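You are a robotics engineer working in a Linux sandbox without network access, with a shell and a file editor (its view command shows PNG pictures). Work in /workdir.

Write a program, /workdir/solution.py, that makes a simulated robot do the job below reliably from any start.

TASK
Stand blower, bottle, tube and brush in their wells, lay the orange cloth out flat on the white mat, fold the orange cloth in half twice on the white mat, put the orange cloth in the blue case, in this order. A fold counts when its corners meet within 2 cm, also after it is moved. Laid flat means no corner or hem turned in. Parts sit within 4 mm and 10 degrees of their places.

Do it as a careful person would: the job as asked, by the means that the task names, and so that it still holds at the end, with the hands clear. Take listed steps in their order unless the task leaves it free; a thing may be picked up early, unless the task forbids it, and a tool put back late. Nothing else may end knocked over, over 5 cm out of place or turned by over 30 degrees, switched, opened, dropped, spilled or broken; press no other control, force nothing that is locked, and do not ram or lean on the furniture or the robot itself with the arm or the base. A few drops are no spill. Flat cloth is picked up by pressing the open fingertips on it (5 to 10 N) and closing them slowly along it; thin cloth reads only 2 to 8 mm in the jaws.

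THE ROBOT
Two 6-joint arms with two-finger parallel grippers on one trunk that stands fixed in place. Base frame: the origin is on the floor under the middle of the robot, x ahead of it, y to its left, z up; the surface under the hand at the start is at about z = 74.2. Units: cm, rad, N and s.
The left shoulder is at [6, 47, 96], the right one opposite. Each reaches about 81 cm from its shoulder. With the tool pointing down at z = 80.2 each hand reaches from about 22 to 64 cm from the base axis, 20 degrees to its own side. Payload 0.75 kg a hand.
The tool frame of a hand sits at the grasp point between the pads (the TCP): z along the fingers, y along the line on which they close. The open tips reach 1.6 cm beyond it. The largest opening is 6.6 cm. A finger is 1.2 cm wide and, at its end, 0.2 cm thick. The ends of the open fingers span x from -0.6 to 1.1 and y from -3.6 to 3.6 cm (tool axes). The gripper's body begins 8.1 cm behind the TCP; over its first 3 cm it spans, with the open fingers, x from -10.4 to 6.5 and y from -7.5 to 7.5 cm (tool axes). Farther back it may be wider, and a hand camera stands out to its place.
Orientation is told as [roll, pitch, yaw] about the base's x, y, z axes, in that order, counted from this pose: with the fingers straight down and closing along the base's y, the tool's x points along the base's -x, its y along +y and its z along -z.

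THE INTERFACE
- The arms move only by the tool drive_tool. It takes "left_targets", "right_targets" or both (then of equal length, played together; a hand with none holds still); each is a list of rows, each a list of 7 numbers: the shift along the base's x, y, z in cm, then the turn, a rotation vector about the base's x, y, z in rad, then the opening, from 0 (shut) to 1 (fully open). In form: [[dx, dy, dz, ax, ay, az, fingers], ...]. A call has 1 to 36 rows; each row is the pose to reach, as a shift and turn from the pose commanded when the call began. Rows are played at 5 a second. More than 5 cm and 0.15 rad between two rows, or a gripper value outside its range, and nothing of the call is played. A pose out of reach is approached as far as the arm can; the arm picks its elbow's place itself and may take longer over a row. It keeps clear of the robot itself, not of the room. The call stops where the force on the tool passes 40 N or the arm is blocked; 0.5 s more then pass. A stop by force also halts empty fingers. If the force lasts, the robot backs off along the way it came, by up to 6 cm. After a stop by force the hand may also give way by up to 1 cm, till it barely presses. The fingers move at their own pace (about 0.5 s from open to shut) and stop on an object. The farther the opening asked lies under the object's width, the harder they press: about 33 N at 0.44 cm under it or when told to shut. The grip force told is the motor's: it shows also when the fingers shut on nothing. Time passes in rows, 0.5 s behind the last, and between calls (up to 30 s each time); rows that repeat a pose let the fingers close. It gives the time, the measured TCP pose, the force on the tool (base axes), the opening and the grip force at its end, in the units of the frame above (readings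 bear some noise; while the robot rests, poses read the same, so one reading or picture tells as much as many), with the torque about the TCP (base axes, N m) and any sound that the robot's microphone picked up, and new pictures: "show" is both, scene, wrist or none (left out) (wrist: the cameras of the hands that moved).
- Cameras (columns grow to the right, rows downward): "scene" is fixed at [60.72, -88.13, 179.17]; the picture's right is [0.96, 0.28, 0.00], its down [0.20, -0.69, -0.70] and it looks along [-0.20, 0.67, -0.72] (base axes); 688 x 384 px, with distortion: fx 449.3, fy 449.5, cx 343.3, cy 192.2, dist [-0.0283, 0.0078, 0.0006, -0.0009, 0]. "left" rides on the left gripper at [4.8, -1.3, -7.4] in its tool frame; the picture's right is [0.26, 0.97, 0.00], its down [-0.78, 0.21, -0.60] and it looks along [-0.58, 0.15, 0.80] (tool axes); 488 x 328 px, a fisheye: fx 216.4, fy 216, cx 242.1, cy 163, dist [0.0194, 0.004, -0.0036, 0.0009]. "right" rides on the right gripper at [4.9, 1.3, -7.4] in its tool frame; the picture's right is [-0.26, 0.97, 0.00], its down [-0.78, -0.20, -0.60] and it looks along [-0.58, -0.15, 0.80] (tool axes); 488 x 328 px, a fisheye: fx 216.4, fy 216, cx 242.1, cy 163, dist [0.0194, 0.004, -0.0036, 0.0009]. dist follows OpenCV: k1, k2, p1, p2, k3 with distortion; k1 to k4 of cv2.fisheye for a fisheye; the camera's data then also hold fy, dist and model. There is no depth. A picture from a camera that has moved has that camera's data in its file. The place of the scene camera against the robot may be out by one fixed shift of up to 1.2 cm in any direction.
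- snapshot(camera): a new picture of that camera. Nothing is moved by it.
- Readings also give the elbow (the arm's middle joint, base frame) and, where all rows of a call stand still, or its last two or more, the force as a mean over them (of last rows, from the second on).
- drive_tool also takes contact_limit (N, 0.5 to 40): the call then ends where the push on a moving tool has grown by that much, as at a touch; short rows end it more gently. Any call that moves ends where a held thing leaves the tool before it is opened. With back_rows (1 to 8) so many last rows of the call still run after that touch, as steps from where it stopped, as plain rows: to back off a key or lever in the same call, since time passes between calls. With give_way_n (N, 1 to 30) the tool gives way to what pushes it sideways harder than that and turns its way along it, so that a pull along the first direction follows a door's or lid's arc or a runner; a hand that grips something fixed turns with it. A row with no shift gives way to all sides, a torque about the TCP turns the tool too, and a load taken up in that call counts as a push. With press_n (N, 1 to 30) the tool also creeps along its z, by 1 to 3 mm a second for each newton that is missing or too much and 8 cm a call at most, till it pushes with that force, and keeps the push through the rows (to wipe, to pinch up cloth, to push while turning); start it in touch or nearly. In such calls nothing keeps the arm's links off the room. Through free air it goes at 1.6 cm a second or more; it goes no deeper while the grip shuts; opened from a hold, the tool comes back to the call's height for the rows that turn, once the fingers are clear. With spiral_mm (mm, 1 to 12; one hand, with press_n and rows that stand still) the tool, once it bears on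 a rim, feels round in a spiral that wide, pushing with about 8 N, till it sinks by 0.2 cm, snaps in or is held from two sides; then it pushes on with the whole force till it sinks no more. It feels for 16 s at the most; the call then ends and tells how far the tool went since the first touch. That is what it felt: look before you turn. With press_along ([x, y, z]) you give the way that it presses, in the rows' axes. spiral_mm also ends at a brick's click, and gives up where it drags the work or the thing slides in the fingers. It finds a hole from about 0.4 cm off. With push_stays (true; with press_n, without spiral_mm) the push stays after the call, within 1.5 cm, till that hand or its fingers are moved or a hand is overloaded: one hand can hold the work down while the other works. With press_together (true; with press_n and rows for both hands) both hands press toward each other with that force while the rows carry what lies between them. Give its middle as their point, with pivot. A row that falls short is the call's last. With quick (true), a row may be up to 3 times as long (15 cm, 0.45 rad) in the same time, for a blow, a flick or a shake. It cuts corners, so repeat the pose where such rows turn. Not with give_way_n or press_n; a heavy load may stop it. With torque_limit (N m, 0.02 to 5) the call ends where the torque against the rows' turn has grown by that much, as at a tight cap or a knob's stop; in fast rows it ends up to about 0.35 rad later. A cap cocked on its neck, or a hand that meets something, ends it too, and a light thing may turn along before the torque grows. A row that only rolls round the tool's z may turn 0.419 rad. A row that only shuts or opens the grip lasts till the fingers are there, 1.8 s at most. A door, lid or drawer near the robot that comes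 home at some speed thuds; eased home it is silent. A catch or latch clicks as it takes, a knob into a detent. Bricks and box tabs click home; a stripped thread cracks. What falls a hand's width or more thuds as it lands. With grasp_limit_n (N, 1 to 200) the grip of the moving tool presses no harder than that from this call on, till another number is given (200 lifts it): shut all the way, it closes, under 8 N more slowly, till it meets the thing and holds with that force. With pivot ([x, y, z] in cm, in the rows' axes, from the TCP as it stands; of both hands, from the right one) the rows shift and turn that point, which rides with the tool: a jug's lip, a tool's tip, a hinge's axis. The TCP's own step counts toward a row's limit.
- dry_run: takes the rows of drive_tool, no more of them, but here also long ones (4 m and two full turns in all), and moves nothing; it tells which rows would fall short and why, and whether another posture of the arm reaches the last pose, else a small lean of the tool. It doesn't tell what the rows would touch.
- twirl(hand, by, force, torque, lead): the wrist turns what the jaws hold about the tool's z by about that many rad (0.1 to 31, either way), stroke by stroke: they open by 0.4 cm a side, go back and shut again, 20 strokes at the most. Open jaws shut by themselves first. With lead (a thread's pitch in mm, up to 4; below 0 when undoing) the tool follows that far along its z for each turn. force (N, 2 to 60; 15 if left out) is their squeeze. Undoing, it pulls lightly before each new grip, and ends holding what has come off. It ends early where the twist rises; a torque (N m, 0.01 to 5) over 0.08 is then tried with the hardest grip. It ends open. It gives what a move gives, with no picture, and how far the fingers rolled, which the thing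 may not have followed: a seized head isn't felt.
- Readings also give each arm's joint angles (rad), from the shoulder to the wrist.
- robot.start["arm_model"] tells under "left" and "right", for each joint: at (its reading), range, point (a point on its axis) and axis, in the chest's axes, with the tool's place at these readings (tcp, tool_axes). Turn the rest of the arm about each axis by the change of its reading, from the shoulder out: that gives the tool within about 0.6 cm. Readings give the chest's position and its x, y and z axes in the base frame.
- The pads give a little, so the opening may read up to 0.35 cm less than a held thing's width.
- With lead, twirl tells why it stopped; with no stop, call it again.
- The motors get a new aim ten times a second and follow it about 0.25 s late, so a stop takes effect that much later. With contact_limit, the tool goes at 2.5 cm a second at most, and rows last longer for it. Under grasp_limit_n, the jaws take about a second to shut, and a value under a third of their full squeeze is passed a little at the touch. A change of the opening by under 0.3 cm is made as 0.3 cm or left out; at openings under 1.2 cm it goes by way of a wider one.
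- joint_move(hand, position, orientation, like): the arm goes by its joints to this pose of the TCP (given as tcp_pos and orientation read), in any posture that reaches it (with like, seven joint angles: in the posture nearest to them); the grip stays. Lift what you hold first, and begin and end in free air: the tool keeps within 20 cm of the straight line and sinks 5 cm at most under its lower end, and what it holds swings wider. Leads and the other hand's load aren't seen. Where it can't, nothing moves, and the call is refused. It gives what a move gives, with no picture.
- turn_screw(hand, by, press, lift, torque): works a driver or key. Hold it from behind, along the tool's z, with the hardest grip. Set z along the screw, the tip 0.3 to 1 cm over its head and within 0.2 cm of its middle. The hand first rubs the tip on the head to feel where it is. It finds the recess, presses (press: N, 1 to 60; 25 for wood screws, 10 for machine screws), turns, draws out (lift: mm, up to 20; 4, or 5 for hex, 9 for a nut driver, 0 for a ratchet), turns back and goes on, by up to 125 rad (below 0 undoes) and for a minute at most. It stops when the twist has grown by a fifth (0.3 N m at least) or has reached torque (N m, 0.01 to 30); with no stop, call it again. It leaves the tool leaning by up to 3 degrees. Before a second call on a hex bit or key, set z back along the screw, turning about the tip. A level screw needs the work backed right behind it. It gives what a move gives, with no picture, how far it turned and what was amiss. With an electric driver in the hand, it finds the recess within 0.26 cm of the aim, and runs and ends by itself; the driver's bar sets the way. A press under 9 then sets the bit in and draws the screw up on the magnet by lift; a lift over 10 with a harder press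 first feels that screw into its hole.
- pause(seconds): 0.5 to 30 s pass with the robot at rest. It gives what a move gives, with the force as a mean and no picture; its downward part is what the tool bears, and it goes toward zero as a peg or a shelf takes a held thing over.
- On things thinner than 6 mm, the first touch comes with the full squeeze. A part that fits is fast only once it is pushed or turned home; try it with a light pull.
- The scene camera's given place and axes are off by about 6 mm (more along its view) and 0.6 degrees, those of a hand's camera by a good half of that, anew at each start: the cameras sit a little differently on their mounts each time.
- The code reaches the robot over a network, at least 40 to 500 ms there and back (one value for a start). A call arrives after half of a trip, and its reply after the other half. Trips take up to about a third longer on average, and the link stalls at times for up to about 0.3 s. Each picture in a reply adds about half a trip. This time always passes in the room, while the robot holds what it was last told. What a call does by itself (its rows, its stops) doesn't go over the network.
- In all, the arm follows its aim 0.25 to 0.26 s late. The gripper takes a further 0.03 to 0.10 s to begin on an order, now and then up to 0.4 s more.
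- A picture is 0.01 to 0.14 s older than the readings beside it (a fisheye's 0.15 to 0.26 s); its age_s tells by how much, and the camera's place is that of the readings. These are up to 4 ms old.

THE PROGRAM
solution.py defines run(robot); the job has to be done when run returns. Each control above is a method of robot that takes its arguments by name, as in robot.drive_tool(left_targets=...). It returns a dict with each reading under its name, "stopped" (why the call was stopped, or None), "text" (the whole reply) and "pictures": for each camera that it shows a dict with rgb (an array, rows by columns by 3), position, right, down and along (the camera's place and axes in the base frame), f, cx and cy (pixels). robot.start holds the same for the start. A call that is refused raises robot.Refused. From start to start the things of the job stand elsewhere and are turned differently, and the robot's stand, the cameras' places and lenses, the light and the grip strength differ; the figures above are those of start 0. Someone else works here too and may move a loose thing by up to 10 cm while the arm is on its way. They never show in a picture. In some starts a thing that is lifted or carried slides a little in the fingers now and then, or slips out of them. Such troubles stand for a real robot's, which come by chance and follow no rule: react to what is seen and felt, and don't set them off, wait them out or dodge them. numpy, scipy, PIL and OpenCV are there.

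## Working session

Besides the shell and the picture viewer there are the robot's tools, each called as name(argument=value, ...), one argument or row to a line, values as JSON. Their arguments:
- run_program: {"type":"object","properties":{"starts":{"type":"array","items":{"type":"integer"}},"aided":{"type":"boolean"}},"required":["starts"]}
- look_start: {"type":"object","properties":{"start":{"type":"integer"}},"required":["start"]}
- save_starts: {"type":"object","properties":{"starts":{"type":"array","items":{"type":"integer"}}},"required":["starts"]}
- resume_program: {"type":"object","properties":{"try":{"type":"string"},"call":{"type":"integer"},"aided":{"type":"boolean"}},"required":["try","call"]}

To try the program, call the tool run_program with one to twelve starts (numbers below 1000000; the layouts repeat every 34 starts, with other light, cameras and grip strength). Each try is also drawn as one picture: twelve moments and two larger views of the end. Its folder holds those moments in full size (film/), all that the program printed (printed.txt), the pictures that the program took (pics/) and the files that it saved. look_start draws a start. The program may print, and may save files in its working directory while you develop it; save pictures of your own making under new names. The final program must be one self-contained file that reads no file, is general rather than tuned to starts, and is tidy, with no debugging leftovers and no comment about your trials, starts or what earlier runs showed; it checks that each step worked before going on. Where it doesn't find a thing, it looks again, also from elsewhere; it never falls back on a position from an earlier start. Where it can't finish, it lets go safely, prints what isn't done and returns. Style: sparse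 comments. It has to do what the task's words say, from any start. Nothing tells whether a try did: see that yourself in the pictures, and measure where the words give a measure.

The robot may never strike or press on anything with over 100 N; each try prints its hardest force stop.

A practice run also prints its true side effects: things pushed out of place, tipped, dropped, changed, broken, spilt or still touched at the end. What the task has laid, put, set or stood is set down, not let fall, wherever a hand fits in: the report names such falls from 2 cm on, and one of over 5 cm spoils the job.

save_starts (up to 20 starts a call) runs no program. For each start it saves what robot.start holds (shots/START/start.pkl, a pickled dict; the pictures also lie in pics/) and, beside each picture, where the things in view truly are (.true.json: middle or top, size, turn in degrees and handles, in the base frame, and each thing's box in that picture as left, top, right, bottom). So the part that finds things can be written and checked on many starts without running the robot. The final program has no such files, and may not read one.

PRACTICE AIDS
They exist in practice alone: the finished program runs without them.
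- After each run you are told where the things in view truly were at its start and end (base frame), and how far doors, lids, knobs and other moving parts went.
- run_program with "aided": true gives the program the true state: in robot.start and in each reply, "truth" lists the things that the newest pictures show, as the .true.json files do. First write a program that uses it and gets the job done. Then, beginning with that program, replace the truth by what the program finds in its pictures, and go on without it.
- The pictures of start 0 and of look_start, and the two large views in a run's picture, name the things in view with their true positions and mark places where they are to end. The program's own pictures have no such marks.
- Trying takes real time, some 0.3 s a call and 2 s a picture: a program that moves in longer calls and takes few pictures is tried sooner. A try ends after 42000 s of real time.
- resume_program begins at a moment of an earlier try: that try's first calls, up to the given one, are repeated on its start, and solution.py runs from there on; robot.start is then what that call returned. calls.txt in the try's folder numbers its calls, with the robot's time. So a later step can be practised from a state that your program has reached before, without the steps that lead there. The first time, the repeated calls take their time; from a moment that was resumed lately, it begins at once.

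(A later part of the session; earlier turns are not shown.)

View /workdir/v/a.png

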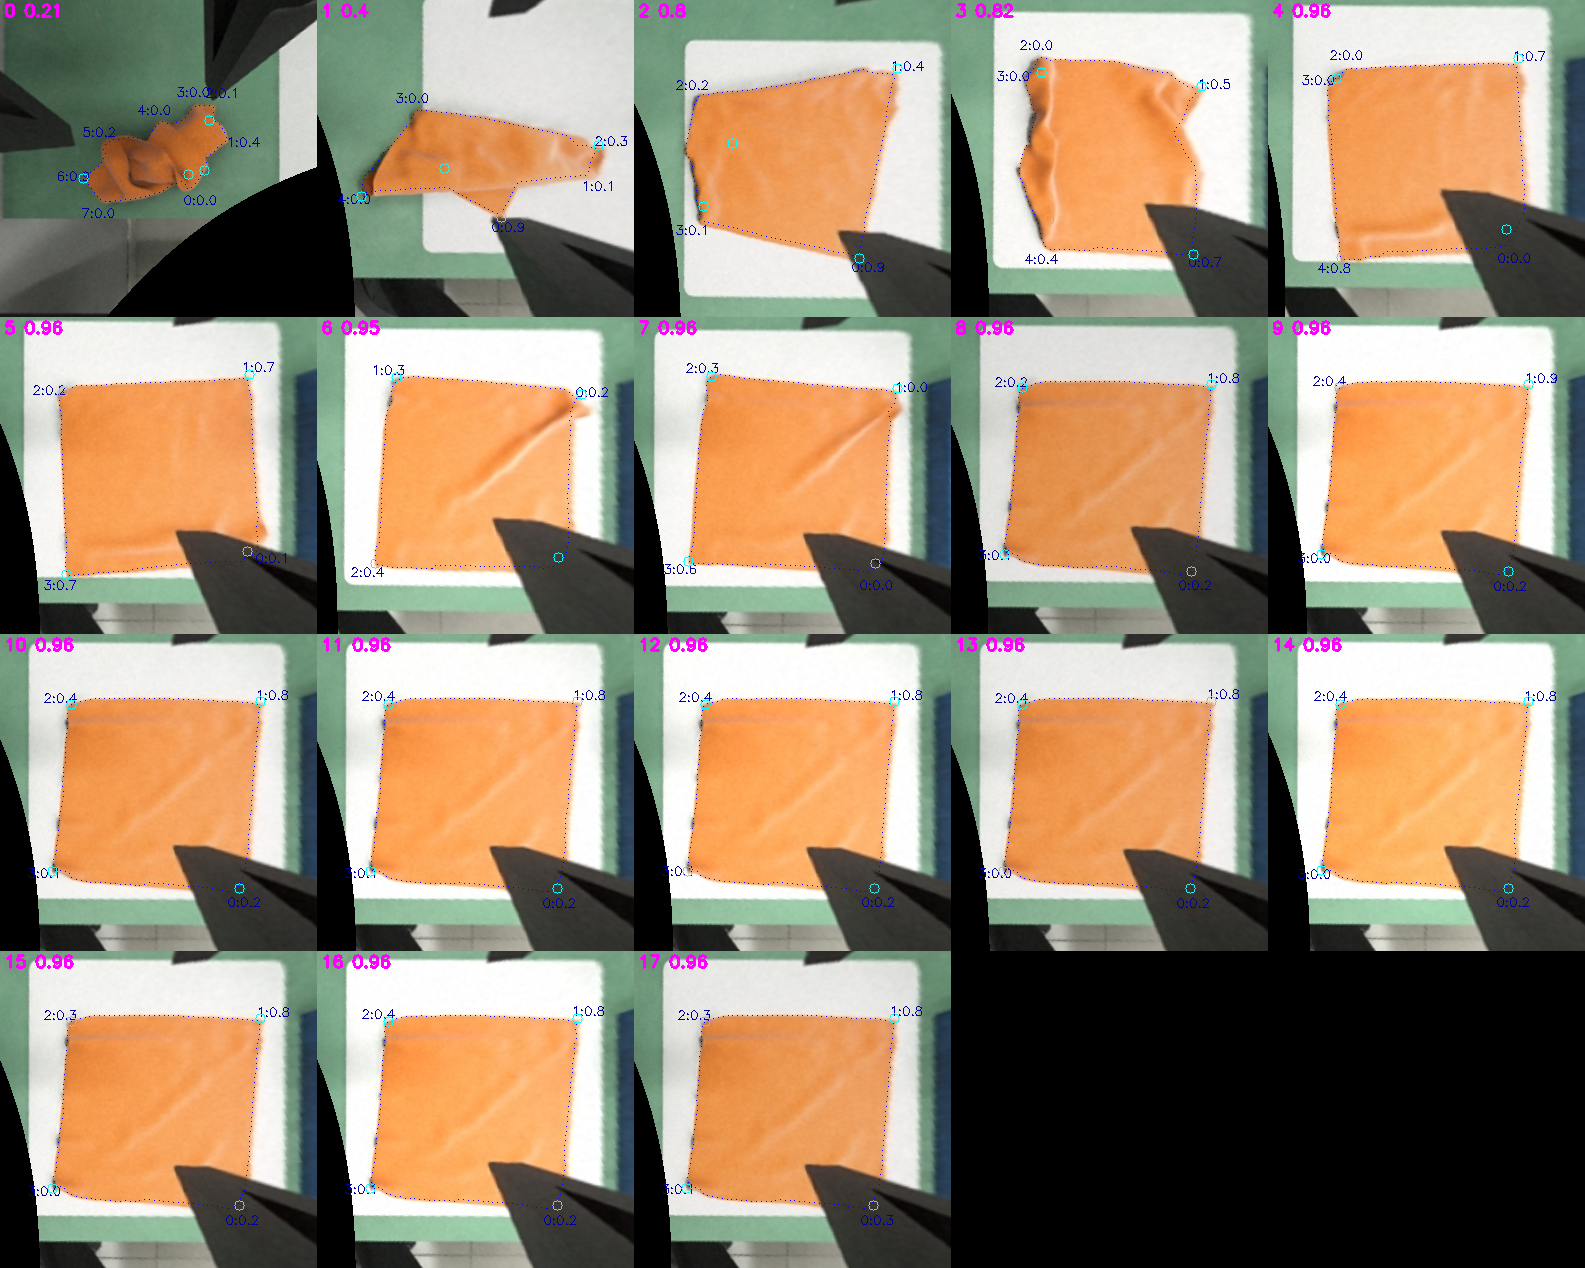

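```bash
cd /workdir; cat > brief.sh <<'E'
#!/bin/bash
python3 both.py $1 | cut -c1-170 | grep -v "^ *[0-9.]* *down\|closing\|pinched\|   pull\|stroke\|^STEP spread" | sed -e 's/pairs.*top/top/' -e 's/True (\(.*\)) 0:.*/(\1)/' -e 's/CALL//' | awk '/^SEEN/{printf "\n%s",$0;next} /^   shape|^   true/{printf "%s",$0;next} {printf "\n   %s",$0}' | sed -e 's/   */ /g'
E
chmod +x brief.sh; ./brief.sh 072_start36
```

```text
 runs/072_start36
SEEN 0 479.7 area 201 (0.24, 80.1) shape 0 [ 8.51 24.85 14.02 17.23] [1.49 1.07 4. 0.17] 2.64 [264] true mid [35.37 40.28] 0:(-2.9 -1.9 -0.1) 1:(4.4 -6.0 -0.1) 2:(-3.6 -2.9 2.9) 3:(2.1 11.0 0.0) top 80.1
 drape 6 0 [-11.48 47.75] -2.15 -3.27
 LOST Lost('the cloth did not come between the fingers')
SEEN 1 519.5 area 223 (0.26, 80.0) shape 0 [ 8.95 21.2 11.27 24.6 ] [1.85 0.9 1.56 2.55] 1.46 [280] true mid [34.57 40.56] 0:(-2.0 -2.7 -0.1) 1:(5.2 -6.3 -0.1) 2:(-2.7 -2.8 2.7) 3:(-0.3 11.9 -0.1) top 80.0
 drape 5 1 [-13.14 49.2 ] -0.31 2.69
SEEN 2 563.5 area 367 (0.45, 77.7) shape 0 [18.5 14.35 20.5 41.18] [4.61 0.87 0.35 0.52] 2.78 [298] true mid [41.87 10.66] 0:(6.6 4.9 0.1) 1:(-8.8 15.2 1.0) 2:(-2.9 0.8 0.1) 3:(5.1 -20.8 0.1) top 77.7
 lay 3 2 0.52 False [0, 0] [-0.01 0.44] 1.0
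 hang own [[45.2, 14.7, 103.4], [44.6, 18.8, 87.5], [43.6, -9.7, 84.8], [44.3, -13.7, 106.1]] open 0.14 top 109.1
SEEN 3 631.8 area 714 (0.84, 77.3) shape 0 [25.86 29.1 23.58 29. ] [0.18 0.88 0.65 0.83] 0.35 [323] true mid [45.39 3.13] 0:(10.4 13.1 0.4) 1:(-10.3 16.1 0.1) 2:(-12.9 -13.4 0.1) 3:(12.7 -15.8 0.4) top 77.3
 lay 3 0 1.96 True [0, 0] [0.16 0.08] -1.0
 hang own [[54.0, 15.7, 82.4], [53.8, 14.8, 104.9], [53.6, -12.5, 104.7], [54.4, -13.4, 82.1]] open 0.12 top 108.4
SEEN 4 677.8 area 763 (0.88, 76.9) shape 0 [26.36 29.25 26.58 28.79] [0.56 0.2 0.88 0.78] 0.37 [339] true mid [50.02 0.91] 0:(13.2 14.6 0.1) 1:(-13.3 13.9 0.1) 2:(-13.4 -13.9 0.1) 3:(13.5 -14.7 0.1) top 76.9
 STEP smooth
SEEN 5 712.3 area 762 (0.9, 75.3) shape 0 [25.85 29.26 25.93 29.26] [0.35 0.26 0.36 0.32] 0.42 [358] true mid [49.77 -0.27] 0:(13.1 15.4 0.1) 1:(-15.5 12.7 0.1) 2:(-10.9 -14.0 0.1) 3:(13.1 -14.1 0.1) top 75.3
 lay 3 2 4.99 True [1, 1] [ 0.02 -0.01] 1.0
 hang own [[48.0, 9.5, 104.2], [45.8, 14.7, 81.9], [47.3, -13.5, 82.7], [47.9, -7.4, 104.1]] open 0.2 top 107.5
SEEN 6 752.7 area 805 (0.94, 76.5) shape 0 [29.81 27.54 27.84 29.03] [1. 1.43 1.26 0.39] 0.74 [374] true mid [45.64 0.96] 0:(11.6 13.4 0.1) 1:(-13.6 13.7 0.1) 2:(-12.7 -15.2 0.1) 3:(14.8 -11.8 0.1) top 76.5
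 STEP smooth
SEEN 7 788.7 area 822 (0.95, 76.4) shape 0 [29.4 28.07 28.29 29.88] [0.63 0.83 1.82 0.79] 1.04 [394] true mid [45.87 4.33] 0:(11.4 12.3 0.1) 1:(-13.5 15.2 0.1) 2:(-13.5 -14.2 0.1) 3:(15.4 -13.3 0.1) top 76.4
 lay 0 1 1.82 True [0, 0] [-1.56 -1.63] -1.0
 STOP 409 stopped in row 2 (left hand): the arm was blocked (arm near the other arm); the commanded pose is now the measured one
 hang own [[52.1, -12.6, 81.0], [54.9, 15.4, 80.3], [52.5, 16.3, 103.8], [52.7, -10.7, 102.8]] open 0.09 top 106.5
SEEN 8 850.7 area 805 (0.95, 76.8) shape 0 [27.47 28.94 28.68 29.14] [1.37 0.81 0.49 0.76] 1.22 [424] true mid [49.62 1.58] 0:(13.8 -14.8 0.9) 1:(13.9 14.2 0.1) 2:(-14.6 14.3 0.1) 3:(-13.1 -13.8 0.1) top 76.8
 STEP smooth
SEEN 9 886.8 area 825 (0.97, 75.2) shape 0 [28.15 28.88 28.6 29.31] [0.3 0.64 0.22 0.46] 0.32 [444] true mid [49.27 1.38] 0:(14.5 -14.5 0.9) 1:(14.4 14.7 0.1) 2:(-14.8 14.2 0.1) 3:(-14.0 -14.5 0.1) top 75.2
 STEP first_fold
 hang mid [24.74 4.43] 0:(-0.5 -15.0 5.9) 1:(1.0 13.9 4.3) 2:(1.1 14.8 4.7) 3:(-1.5 -13.7 4.5) pairs [28.98 0.99 28.62 2.16 29.87 27.71] [(0.26, 17.2), (0.24, 16.5)] 
SEEN 10 921.9 area 435 (0.51, 75.9) shape 1 [14.82 29.28 14.35 30.79] [2.01 0.45 0.08 0.62] 1.45 [459] true mid [31.87 4.38] 0:(1.1 -15.5 0.1) 1:(0.4 14.2 0.1) 2:(-0.0 15.2 0.2) 3:(-1.4 -13.9 0.1) top 75.9
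 lay 3 2 3.22 True [0, 0] [ 0.1 -0.08] 1.0
 hang own [[44.1, -14.5, 99.7], [41.5, 14.3, 96.9], [41.3, 15.6, 97.7], [43.7, -12.9, 97.5]] open 0.17 top 108.7
SEEN 11 968.3 area 400 (0.49, 76.3) shape 0 [13.1 29.3 14.09 30.67] [1.75 0.94 0.61 0.74] 1.56 [475] true mid [45.87 -2.52] 0:(1.4 -15.5 0.1) 1:(-0.1 13.8 0.1) 2:(0.2 15.2 0.1) 3:(-1.7 -13.5 0.1) top 76.3
 lay 4 0 0.41 True [0, 0] [0.09 0.16] -1.0
 hang own [[47.7, -2.4, 86.0], [53.5, 13.7, 104.7], [53.8, 15.3, 104.7], [54.3, -12.8, 104.8]] open 0.21 top 108.1
SEEN 12 1007.2 area 389 (0.47, 78.2) shape 0 [18.83 23.93 12.35 29.84] [1.83 1.76 0.82 0.65] 2.17 [491] true mid [40.74 3.56] 0:(9.6 -5.2 0.1) 1:(-1.3 10.4 0.1) 2:(-4.9 11.5 0.1) 3:(-3.3 -16.6 0.1) top 78.2
 lay 4 0 0.31 False [0, 0] [-0.31 0.11] -1.0
 hang own [[51.6, -5.0, 89.3], [53.1, 13.7, 106.0], [53.6, 15.2, 105.4], [52.6, -13.6, 105.1]] open 0.15 top 109.7
SEEN 13 1045.6 area 384 (0.47, 77.5) shape 0 [23.92 23.87 6.59 30.79] [ 1.82 2.47 -0.27 0.63] 0.91 [509] true mid [41.97 3.41] 0:(10.2 -6.1 0.1) 1:(-3.1 10.9 0.1) 2:(-3.9 12.0 0.1) 3:(-3.2 -16.9 0.4) top 77.5
 lay 5 0 0.73 True [0, 0] [ 0.12 -0.12] -1.0
 hang own [[53.3, -12.2, 87.5], [56.9, 13.0, 87.0], [53.7, 14.7, 102.9], [54.7, -12.2, 103.1]] open 0.13 top 108.5
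SEEN 14 1089.5 area 620 (0.71, 78.3) shape 0 [21.6 27.97 22.47 28.64] [0.49 2.33 0.48 0.6 ] 0.99 [525] true mid [49.12 0.88] 0:(7.2 -12.2 0.1) 1:(9.7 13.1 1.3) 2:(-7.6 14.1 0.3) 3:(-9.3 -14.9 0.4) top 78.3
 lay 1 2 0.46 False [0, 3] [1.55 1.47] -1.0
 hang own [[52.5, 6.7, 83.0], [53.4, 10.4, 104.8], [50.1, -5.4, 104.7], [50.9, -11.2, 85.4]] open 0.11 top 109.3
SEEN 15 1131.0 area 673 (0.8, 76.1) shape 0 [27.9 26.93 28.24 21.93] [0.75 3.84 0.44 0.11] 2.09 [543] true mid [47.54 0.98] 0:(15.9 8.2 0.1) 1:(-12.6 10.4 0.1) 2:(-11.9 -6.9 0.1) 3:(8.7 -11.5 0.1) top 76.1
 lay 2 3 0.68 False [0, 3] [1.68 1.6 ] -1.0
 LOST Lost('the cloth did not come between the fingers')
SEEN 16 1177.2 area 687 (0.81, 76.7) shape 0 [29.21 28.42 29.08 21.25] [0.72 4.99 0.53 1.1 ] 2.97 [569] true mid [47.27 1.46] 0:(16.1 8.2 0.1) 1:(-12.6 10.1 0.1) 2:(-12.0 -6.4 0.1) 3:(8.7 -11.8 0.1) top 76.7
 lay 3 4 1.51 True [3, 0] [1.72 1.64] -1.0
 hang own [[50.0, 11.0, 104.7], [49.8, -9.5, 103.7], [50.0, -15.7, 85.4], [49.6, 10.3, 80.6]] open 0.16 top 107.9
SEEN 17 1219.2 area 790 (0.93, 77.0) shape 0 [26.53 29.19 30.25 27.78] [1.45 1.74 1.3 1.04] 1.11 [586] true mid [46.82 -1.19] 0:(-13.5 14.8 0.1) 1:(-12.0 -13.3 0.1) 2:(10.0 -14.8 0.4) 3:(15.5 13.2 0.1) top 77.0
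 STEP smooth
 FAILED Traceback (most recent call last):
 File "solution.py", line 2478, in body
 c.pack_cloth(); c.park(*c.arms); log('DONE',c.reading['t'],c.ncalls)
 ~~~~~~~~~~~~^^
 File "solution.py", line 2062, in pack_cloth
 raise Trouble("the cloth does not come right")
 <run_path>.Trouble: the cloth does not come right
 
 
```

View /workdir/v/a.png

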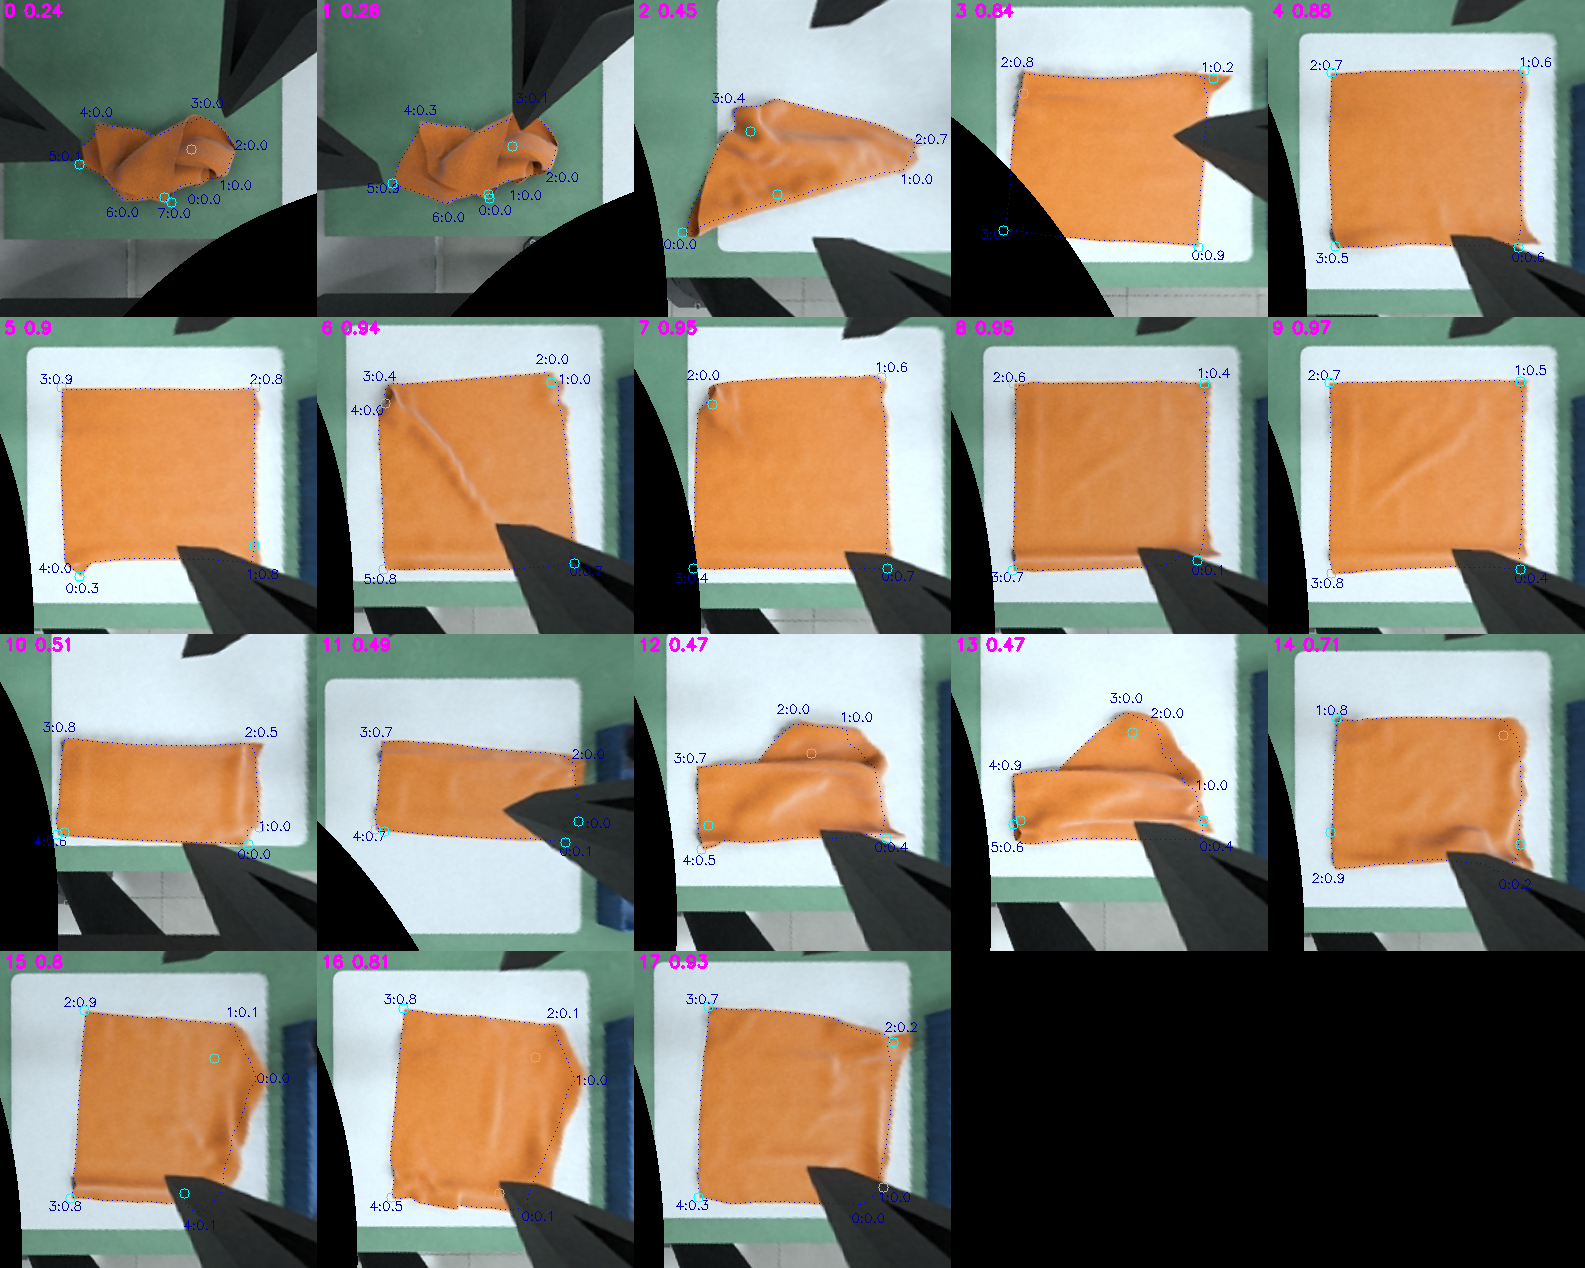

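```bash
cd /workdir; ./brief.sh 072_start39 | grep -v hang
```

```text
 runs/072_start39
SEEN 0 613.4 area 171 (0.21, 79.7) shape 0 [11.87 24.77 3.03 22.03] [1.45 0.41 0.35 0.28] 1.07 [275] true mid [39.4 39.22] 0:(-2.7 -0.9 -0.1) 1:(2.9 -8.8 -0.1) 2:(-4.7 -5.2 5.4) 3:(4.4 15.0 0.1) top 79.7
 drape 4 1 [-6.07 50.33] -0.73 2.95
SEEN 1 659.9 area 402 (0.48, 78.2) shape 0 [25.21 29.65 13.35 20.89] [0.25 2.45 2.35 1.27] 1.43 [291] true mid [44.13 15.49] 0:(2.6 6.6 1.0) 1:(3.5 13.2 0.0) 2:(-4.4 -1.7 0.1) 3:(-1.7 -18.1 0.1) top 78.2
 lay 3 0 0.12 False [0, 1] [0.86 0.58] -1.0
SEEN 2 708.8 area 752 (0.88, 76.7) shape 0 [29.1 31.45 29.56 22.61] [0.81 3.19 0.28 0.77] 1.92 [310] true mid [48.2 3.09] 0:(12.9 12.2 0.1) 1:(-16.0 11.1 0.5) 2:(-10.9 -6.4 0.1) 3:(13.9 -16.9 1.8) top 76.7
 lay 2 1 4.17 True [0, 0] [-0.08 -0.07] 1.0
SEEN 3 753.8 area 762 (0.9, 76.8) shape 0 [28.98 26.04 29.36 27.08] [1.93 0.76 2.12 0.74] 1.68 [326] true mid [45.85 0.12] 0:(13.6 9.0 0.1) 1:(-14.1 14.8 0.5) 2:(-11.8 -8.2 0.1) 3:(12.4 -15.5 1.0) top 76.8
 STEP smooth
SEEN 4 796.2 area 804 (0.93, 76.4) shape 0 [28.46 28.3 28.63 29.6 ] [2.55 0.77 2.13 0.57] 1.55 [346] true mid [46.83 2.49] 0:(13.1 9.3 0.1) 1:(-14.2 15.8 1.1) 2:(-11.8 -10.3 0.1) 3:(12.9 -14.8 0.9) top 76.4
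 lay 2 3 1.37 True [1, 0] [1.76 1.63] -1.0
 STOP 356 stopped in row 5 (left hand): the held thing left the tool; the commanded pose is now the measured one
 draw stopped in row 5 (left hand): the held thing left the tool; the commanded pose is now the measured one [0.0, 0.23]
 LOST Lost('the cloth has slipped')
SEEN 5 845.8 area 443 (0.54, 77.6) shape 0 [28.71 28.46 25.51 15.66] [3.02 1.17 5.98 5.34] 5.89 [364] true mid [45.58 -0.43] 0:(5.6 16.2 0.1) 1:(-6.5 -0.3 0.9) 2:(-11.9 -6.1 0.1) 3:(13.0 -9.9 1.0) top 77.6
 lay 2 1 0.51 False [0, 0] [-0.9 0.07] 1.0
SEEN 6 899.0 area 844 (0.99, 75.2) shape 0 [29.51 29.21 28.92 28.84] [0.68 0.54 0.43 0.14] 0.59 [385] true mid [46.28 1.99] 0:(13.9 15.8 0.1) 1:(-15.2 13.5 0.1) 2:(-13.7 -15.6 0.1) 3:(14.9 -13.7 0.3) top 75.2
 STEP smooth
SEEN 7 942.8 area 843 (0.98, 75.0) shape 0 [29.2 29.05 28.7 29.18] [0.18 0.03 0.44 0.31] 0.1 [406] true mid [46.35 1.72] 0:(14.2 15.5 0.1) 1:(-15.3 13.8 0.1) 2:(-13.9 -15.4 0.1) 3:(15.1 -13.8 0.7) top 75.0
 STEP first_fold
SEEN 8 982.3 area 430 (0.5, 75.5) shape 1 [14.71 29.09 14.7 29.65] [0.66 0.1 0.2 0.71] 0.24 [421] true mid [31.8 4.12] 0:(-0.1 15.2 0.1) 1:(-0.6 14.4 0.2) 2:(-0.1 -14.8 0.1) 3:(0.7 -14.7 0.1) top 75.5
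 STEP second_fold
 ridge left [-0. -0.47 -0. ] [-2.3 -2.3 2. 1.1]
 shut [(0.32, ([ 0.29, -0.32, 1.14])), (0.49, ([0.01, 0.14, 0.6 ]))] [-0.6 -2.2 1.9 0.8]
 case [ 42.94 -32.52 0.01] 0.62
SEEN 9 1060.0 area 228 (0.28, 76.9) shape 2 [14.42 14.34 16.14 16.44] [0.49 0.11 1.46 1.44] 0.75 [453] true mid [31.53 5.44] 0:(-0.7 0.4 0.4) 1:(-0.1 -1.9 0.5) 2:(0.3 -0.4 0.4) 3:(0.5 2.1 0.5) top 76.9
 drape 3 0 [-0.89 2.34] 0.79 -1.54
SEEN 10 1107.2 area 152 (0.2, 78.0) shape 0 [12.32 19.4 7.33 12.86] [ 0.63 0.52 1.04 -0.09] 0.56 [470] true mid [45.08 9.47] 0:(2.2 1.9 0.2) 1:(-2.1 -2.6 1.7) 2:(1.2 -1.3 1.1) 3:(-1.4 1.9 0.1) top 78.0
 drape 2 0 [-1.89 8.02] 2.55 -1.91
SEEN 11 1158.1 area 276 (0.35, 76.7) shape 0 [23.08 21.79 12.82 36.99] [5.53 0.37 3.01 0.78] 3.23 [487] true mid [46.73 14.39] 0:(-1.6 -21.7 1.5) 1:(3.0 2.3 0.1) 2:(-3.6 15.4 0.5) 3:(2.2 4.0 0.1) top 76.7
 lay 3 0 0.08 True [0, 0] [0.64 0.46] 1.0
SEEN 12 1202.7 area 285 (0.36, 78.1) shape 0 [ 5.26 34.8 14.7 28.44] [0.58 1. 3.8 1.83] 2.58 [503] true mid [56.75 6.37] 0:(-0.0 -18.0 0.1) 1:(3.1 -1.2 0.1) 2:(-2.8 15.9 0.9) 3:(-0.2 3.2 0.1) top 78.1
 lay 5 1 0.12 False [0, 0] [-0.7 -0.16] 1.0
SEEN 13 1263.1 area 403 False (0.48, 77.4) 0:0.13 1:0.04 2:0.05 3:0.00*2 4:0.71 shape 0 [17.28 42.54 23.37 15.83] [-0. 2.74 -0.07 0.38] 1.02 [529] true mid [51.25 -1.86] 0:(7.6 -18.5 3.2) 1:(-5.2 -1.1 0.1) 2:(6.9 17.4 0.1) 3:(-9.2 2.1 1.2) top 77.4
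 lay 4 0 0.13 False [1, 0] [-0.51 -0.2 ] -1.0
SEEN 14 1311.9 area 729 (0.85, 77.0) shape 0 [27.84 28.07 28.45 24.31] [0.27 2.75 0.47 0.3 ] 0.98 [548] true mid [46.45 -0.96] 0:(-13.7 -12.4 0.7) 1:(11.1 -12.4 0.1) 2:(15.7 13.1 0.6) 3:(-13.0 11.8 0.4) top 77.0
 lay 2 3 2.44 True [1, 0] [1.64 1.52] -1.0
SEEN 15 1359.8 area 775 (0.91, 76.4) shape 0 [28.61 28.15 26.87 28.18] [1. 0.32 0.88 1.03] 0.85 [564] true mid [47.9 0.64] 0:(10.8 -15.8 0.5) 1:(14.6 11.2 0.1) 2:(-9.0 15.7 0.1) 3:(-16.5 -11.0 0.3) top 76.4
 STEP smooth
SEEN 16 1403.3 area 805 (0.94, 75.6) shape 0 [28.42 28.17 27.79 29.22] [0.1 0.06 0.54 1.07] 0.57 [584] true mid [46.85 2.19] 0:(11.3 -16.2 0.4) 1:(16.0 11.2 0.1) 2:(-10.4 16.5 0.1) 3:(-16.8 -11.5 0.6) top 75.6
 lay 0 1 2.67 True [0, 0] [-1.42 -1.41] -1.0
SEEN 17 1447.3 area 747 (0.87, 76.0) shape 0 [26.74 29.07 25.87 28.11] [0.21 0.3 0.81 0.75] 1.06 [600] true mid [44.8 2.09] 0:(-12.5 -14.2 0.5) 1:(11.1 -14.5 0.4) 2:(12.4 14.8 0.2) 3:(-11.1 13.9 0.2) top 76.0
 lay 2 1 3.2 True [0, 0] [-0.17 0.04] 1.0
 FAILED Traceback (most recent call last):
 File "solution.py", line 2478, in body
 c.pack_cloth(); c.park(*c.arms); log('DONE',c.reading['t'],c.ncalls)
 ~~~~~~~~~~~~^^
 File "solution.py", line 2062, in pack_cloth
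 raise Trouble("the cloth does not come right")
 <run_path>.Trouble: the cloth does not come right
 
 
```

View /workdir/v/a.png

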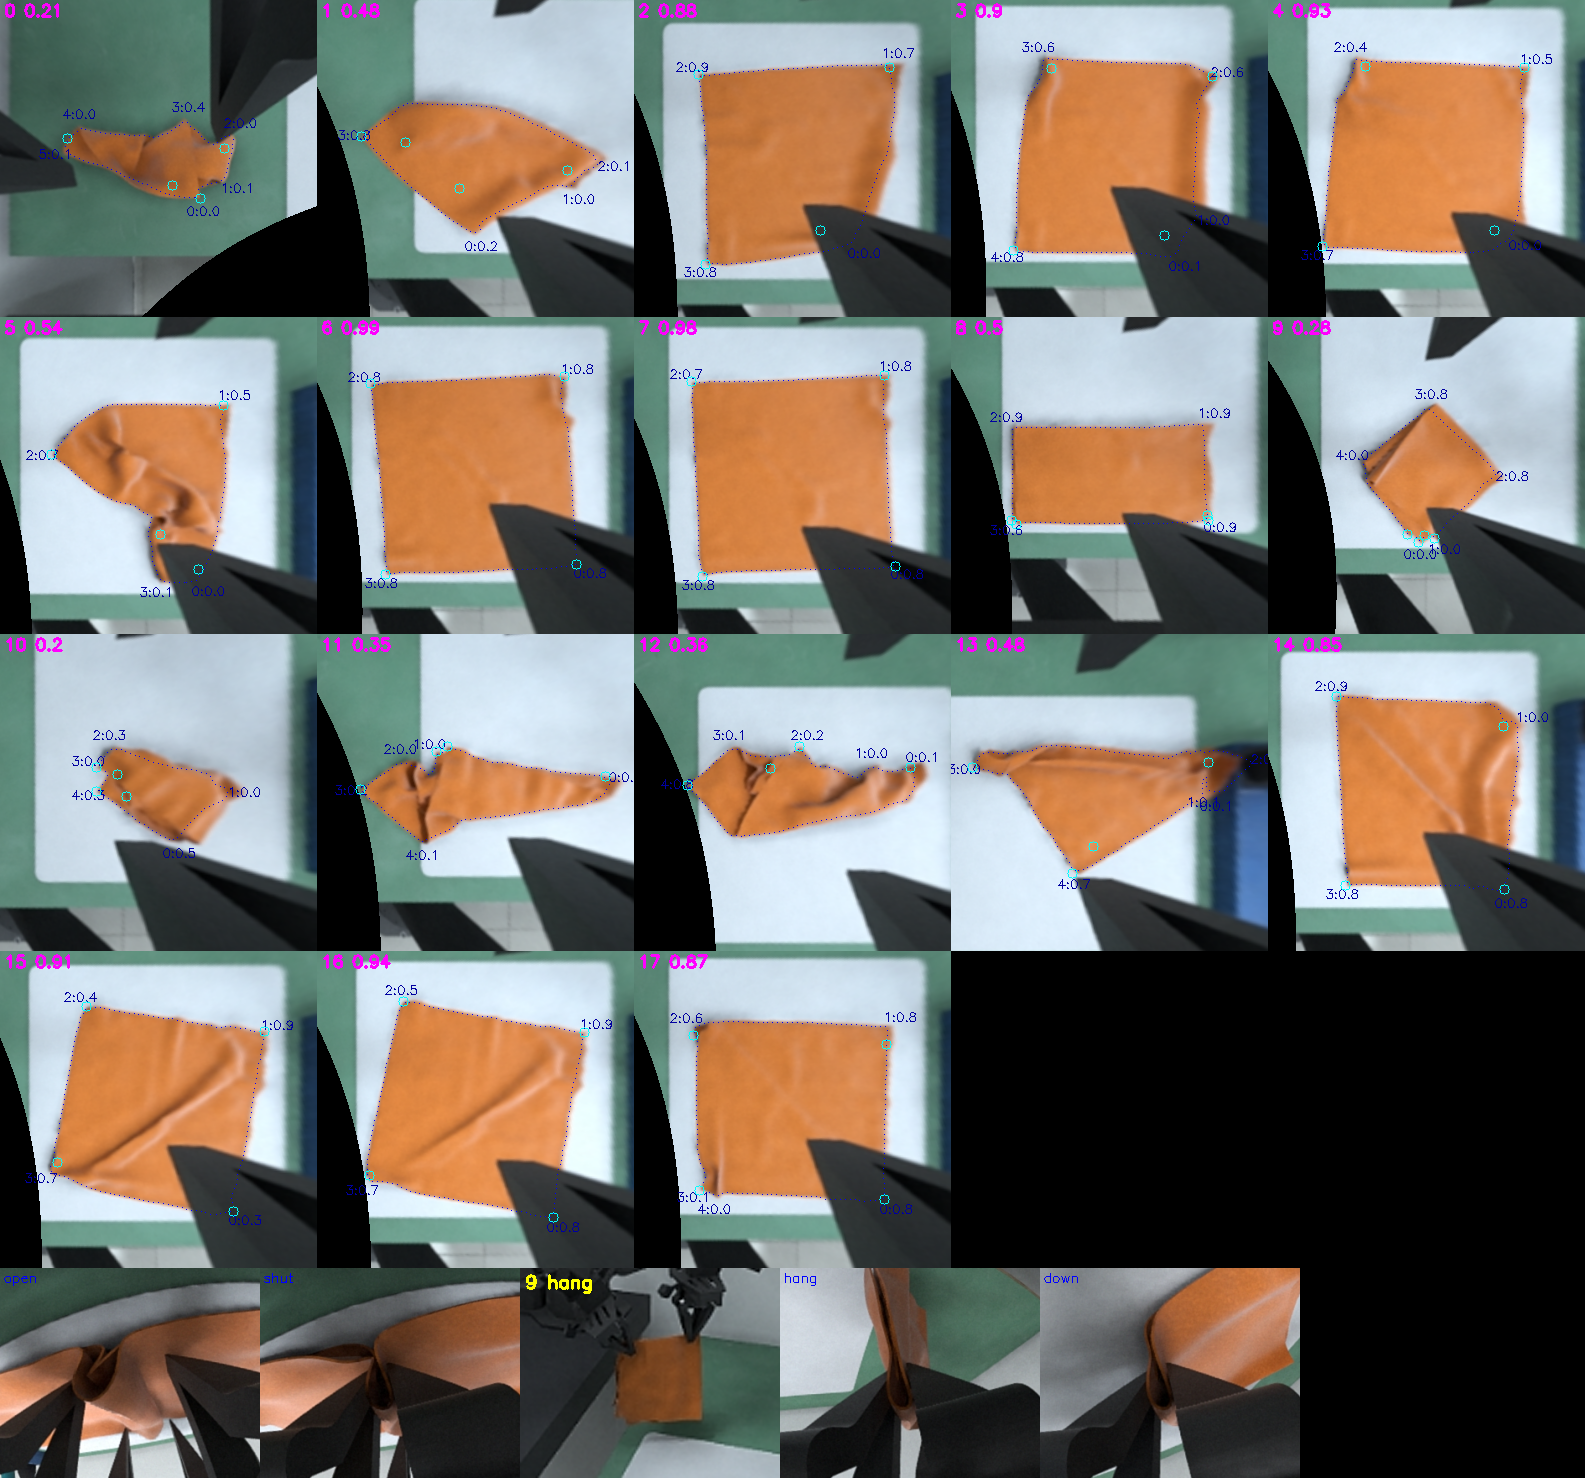

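```bash
cd /workdir; cat > multi.py <<'E'
from lib import *
import sys
rows=[]
for name in sys.argv[1:]:
    d='runs/'+name; N=[load(f) for f in sorted(glob.glob(d+'/note??.pkl'))]
    ims=[draw_note(n,0,176,24,label=str(i)) for i,n in enumerate(N)]
    ims+= [np.zeros_like(ims[0])]*(-len(ims)%9)
    rows+=ims
sheet(rows,'v/a.png',9)
E
python3 multi.py 072_start38 072_start53 072_start52 072_start42; for s in 38 53 52 42; do echo; echo == $s; sed -n '/SEEN 0/,$p' runs/072_start$s/log.txt | grep "^SEEN\|^STEP\|^lay\|^drape\|^haul\|LOST\|STOP" | grep -v "STEP spread" | awk '/^SEEN/{printf "\n%s a%s",$2,$5;next} {printf " | %s",substr($0,1,70)}'; done
```

```text
== 38

0 a181 | drape 4 0 [-8.18 43.31] -2.54 -2.98
1 a289 | lay 5 0 0.46 False [0, 0] [-0.33 -0.43] -1.0 | STOP 345 stopped in row 19 (left hand): the held thing left the tool;  | LOST Lost('the cloth has slipped') 
2 a133 | drape 0 1 [-13.96   2.83] 0.72 1.53
3 a287 | lay 4 2 0.66 False [0, 0] [-0.93 -1.05] 1.0
4 a622 | lay 3 4 1.21 True [1, 0] [1.67 1.62] -1.0
5 a815 | STEP smooth
6 a812 | lay 2 1 2.68 True [0, 0] [0.06 0.09] 1.0 | LOST Lost('the cloth is not where it was') 
7 a807 | lay 2 1 2.67 True [0, 0] [0.04 0.04] 1.0 | LOST Lost('the cloth is not where it was') 
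8 a811 | lay 2 1 2.34 True [0, 0] [0.07 0.04] 1.0
9 a822 | STEP smooth
10 a809 | lay 3 0 1.19 True [0, 0] [-0.08 -0.16] -1.0
11 a802 | STEP smooth
12 a812 | lay 2 1 0.49 False [0, 0] [0.27 0.13] 1.0
13 a821 | STEP smooth
14 a831 | STEP first_fold | STOP 572 stopped in row 5 (left hand): the held thing left the tool; t
15 a422 | STEP second_fold
16 a197 | drape 1 0 [ 1.06 -0.24] 2.12 -1.36
17 a281 | lay 5 3 0.37 False [0, 0] [-1.19 -1.66] 1.0
== 53

0 a187 | drape 4 1 [-13.43  46.93] 2.2 -2.97
1 a434 | lay 3 2 1.95 True [0, 0] [0.07 0.51] 1.0
2 a786 | STEP smooth
3 a810 | lay 2 1 3.33 True [0, 0] [-0.18 -0.05] 1.0
4 a800 | STEP smooth
5 a802 | lay 2 1 0.74 False [0, 0] [-0.06  0.09] 1.0 | LOST Lost('the cloth did not come between the fingers') 
6 a803 | lay 2 1 0.85 False [0, 0] [0.03 0.18] 1.0
7 a798 | STEP smooth
8 a811 | lay 4 0 2.3 True [0, 0] [-0.02  0.02] -1.0
9 a762 | lay 4 0 2.16 True [0, 0] [-0.01  0.05] -1.0
10 a673 | lay 4 0 2.12 True [0, 0] [-0.03  0.03] -1.0
11 a583 | lay 4 0 1.03 True [0, 0] [-0.09  0.08] -1.0
12 a507 | lay 3 4 0.25 False [0, 3] [1.47 1.43] -1.0
13 a463 | lay 4 3 0.11 False [0, 1] [-1.56 -0.91] 1.0
14 a751 | lay 2 1 2.47 True [0, 3] [0.1  0.07] 1.0
15 a733 | lay 3 0 1.39 True [0, 0] [ 0.08 -0.06] -1.0
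16 a772 | STEP smooth
17 a809 | lay 3 0 2.68 True [0, 0] [-0.02  0.11] -1.0
== 52

0 a178 | drape 5 3 [-12.09  48.24] 7.95 -3.24
1 a352 | lay 4 2 0.1 False [0, 0] [0.29 0.97] 1.0
2 a354 | lay 6 2 0.68 False [0, 0] [-0.18 -0.17] -1.0
3 a551 | drape 2 0 [2.72 1.36] 2.32 -1.59
4 a296 | lay 1 0 0.29 False [0, 0] [0.58 0.89] 1.0
5 a371 | lay 3 2 0.14 False [0, 2] [-0.71 -0.02] 1.0
6 a400 | lay 3 0 0.02 False [0, 1] [0.87 0.55] -1.0
7 a750 | lay 3 2 3.27 True [0, 0] [-0.03  0.07] 1.0
8 a832 | STEP smooth
9 a823 | lay 2 1 2.96 True [0, 3] [-0.11 -0.15] 1.0
10 a796 | STEP smooth
11 a789 | lay 4 2 0.17 False [0, 3] [-0.42 -0.19] 1.0
12 a649 | lay 2 0 0.06 False [0, 0] [1.35 1.43] 1.0
13 a681 | lay 2 0 0.24 False [0, 0] [1.19 1.68] 1.0
14 a732 | lay 3 2 0.41 False [0, 3] [-0.22  0.07] 1.0
15 a712 | lay 3 2 0.16 False [0, 3] [ 0.17 -0.11] 1.0 | LOST Lost('the cloth did not come between the fingers') 
16 a689 | lay 1 0 0.12 False [1, 0] [1.29 1.88] 1.0
17 a745 | STEP smooth
== 42

0 a207 | drape 3 1 [-13.47  49.12] -0.89 3.25
1 a368 | lay 2 1 1.93 True [0, 0] [0.44 0.39] 1.0
2 a579 | lay 3 2 0.21 False [0, 0] [ 0.18 -0.1 ] 1.0
3 a595 | lay 0 1 0.07 False [0, 0] [-1.21 -1.  ] -1.0
4 a640 | lay 3 4 1.82 True [0, 0] [1.47 1.48] -1.0
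5 a825 | STEP smooth
6 a839 | lay 2 1 3.89 True [0, 0] [ 0.05 -0.01] 1.0
7 a835 | STEP smooth
8 a845 | lay 2 3 2.9 True [1, 0] [1.65 1.69] -1.0
9 a824 | STEP smooth
10 a824 | STEP first_fold
11 a420 | STEP second_fold
12 a208 | STEP stow
13 a245 | haul right [ 41.5  -33.23  74.2 ]
14 a108 | drape 4 0 [-7.19  2.93] -0.05 2.37
15 a277 | lay 2 1 0.07 False [0, 0] [0.03 1.09] 1.0
16 a475 | lay 0 1 0.06 False [0, 0] [-0.66 -0.26] -1.0
17 a645 | lay 3 4 0.13 False [0, 0] [1.38 1.59] -1.0
```

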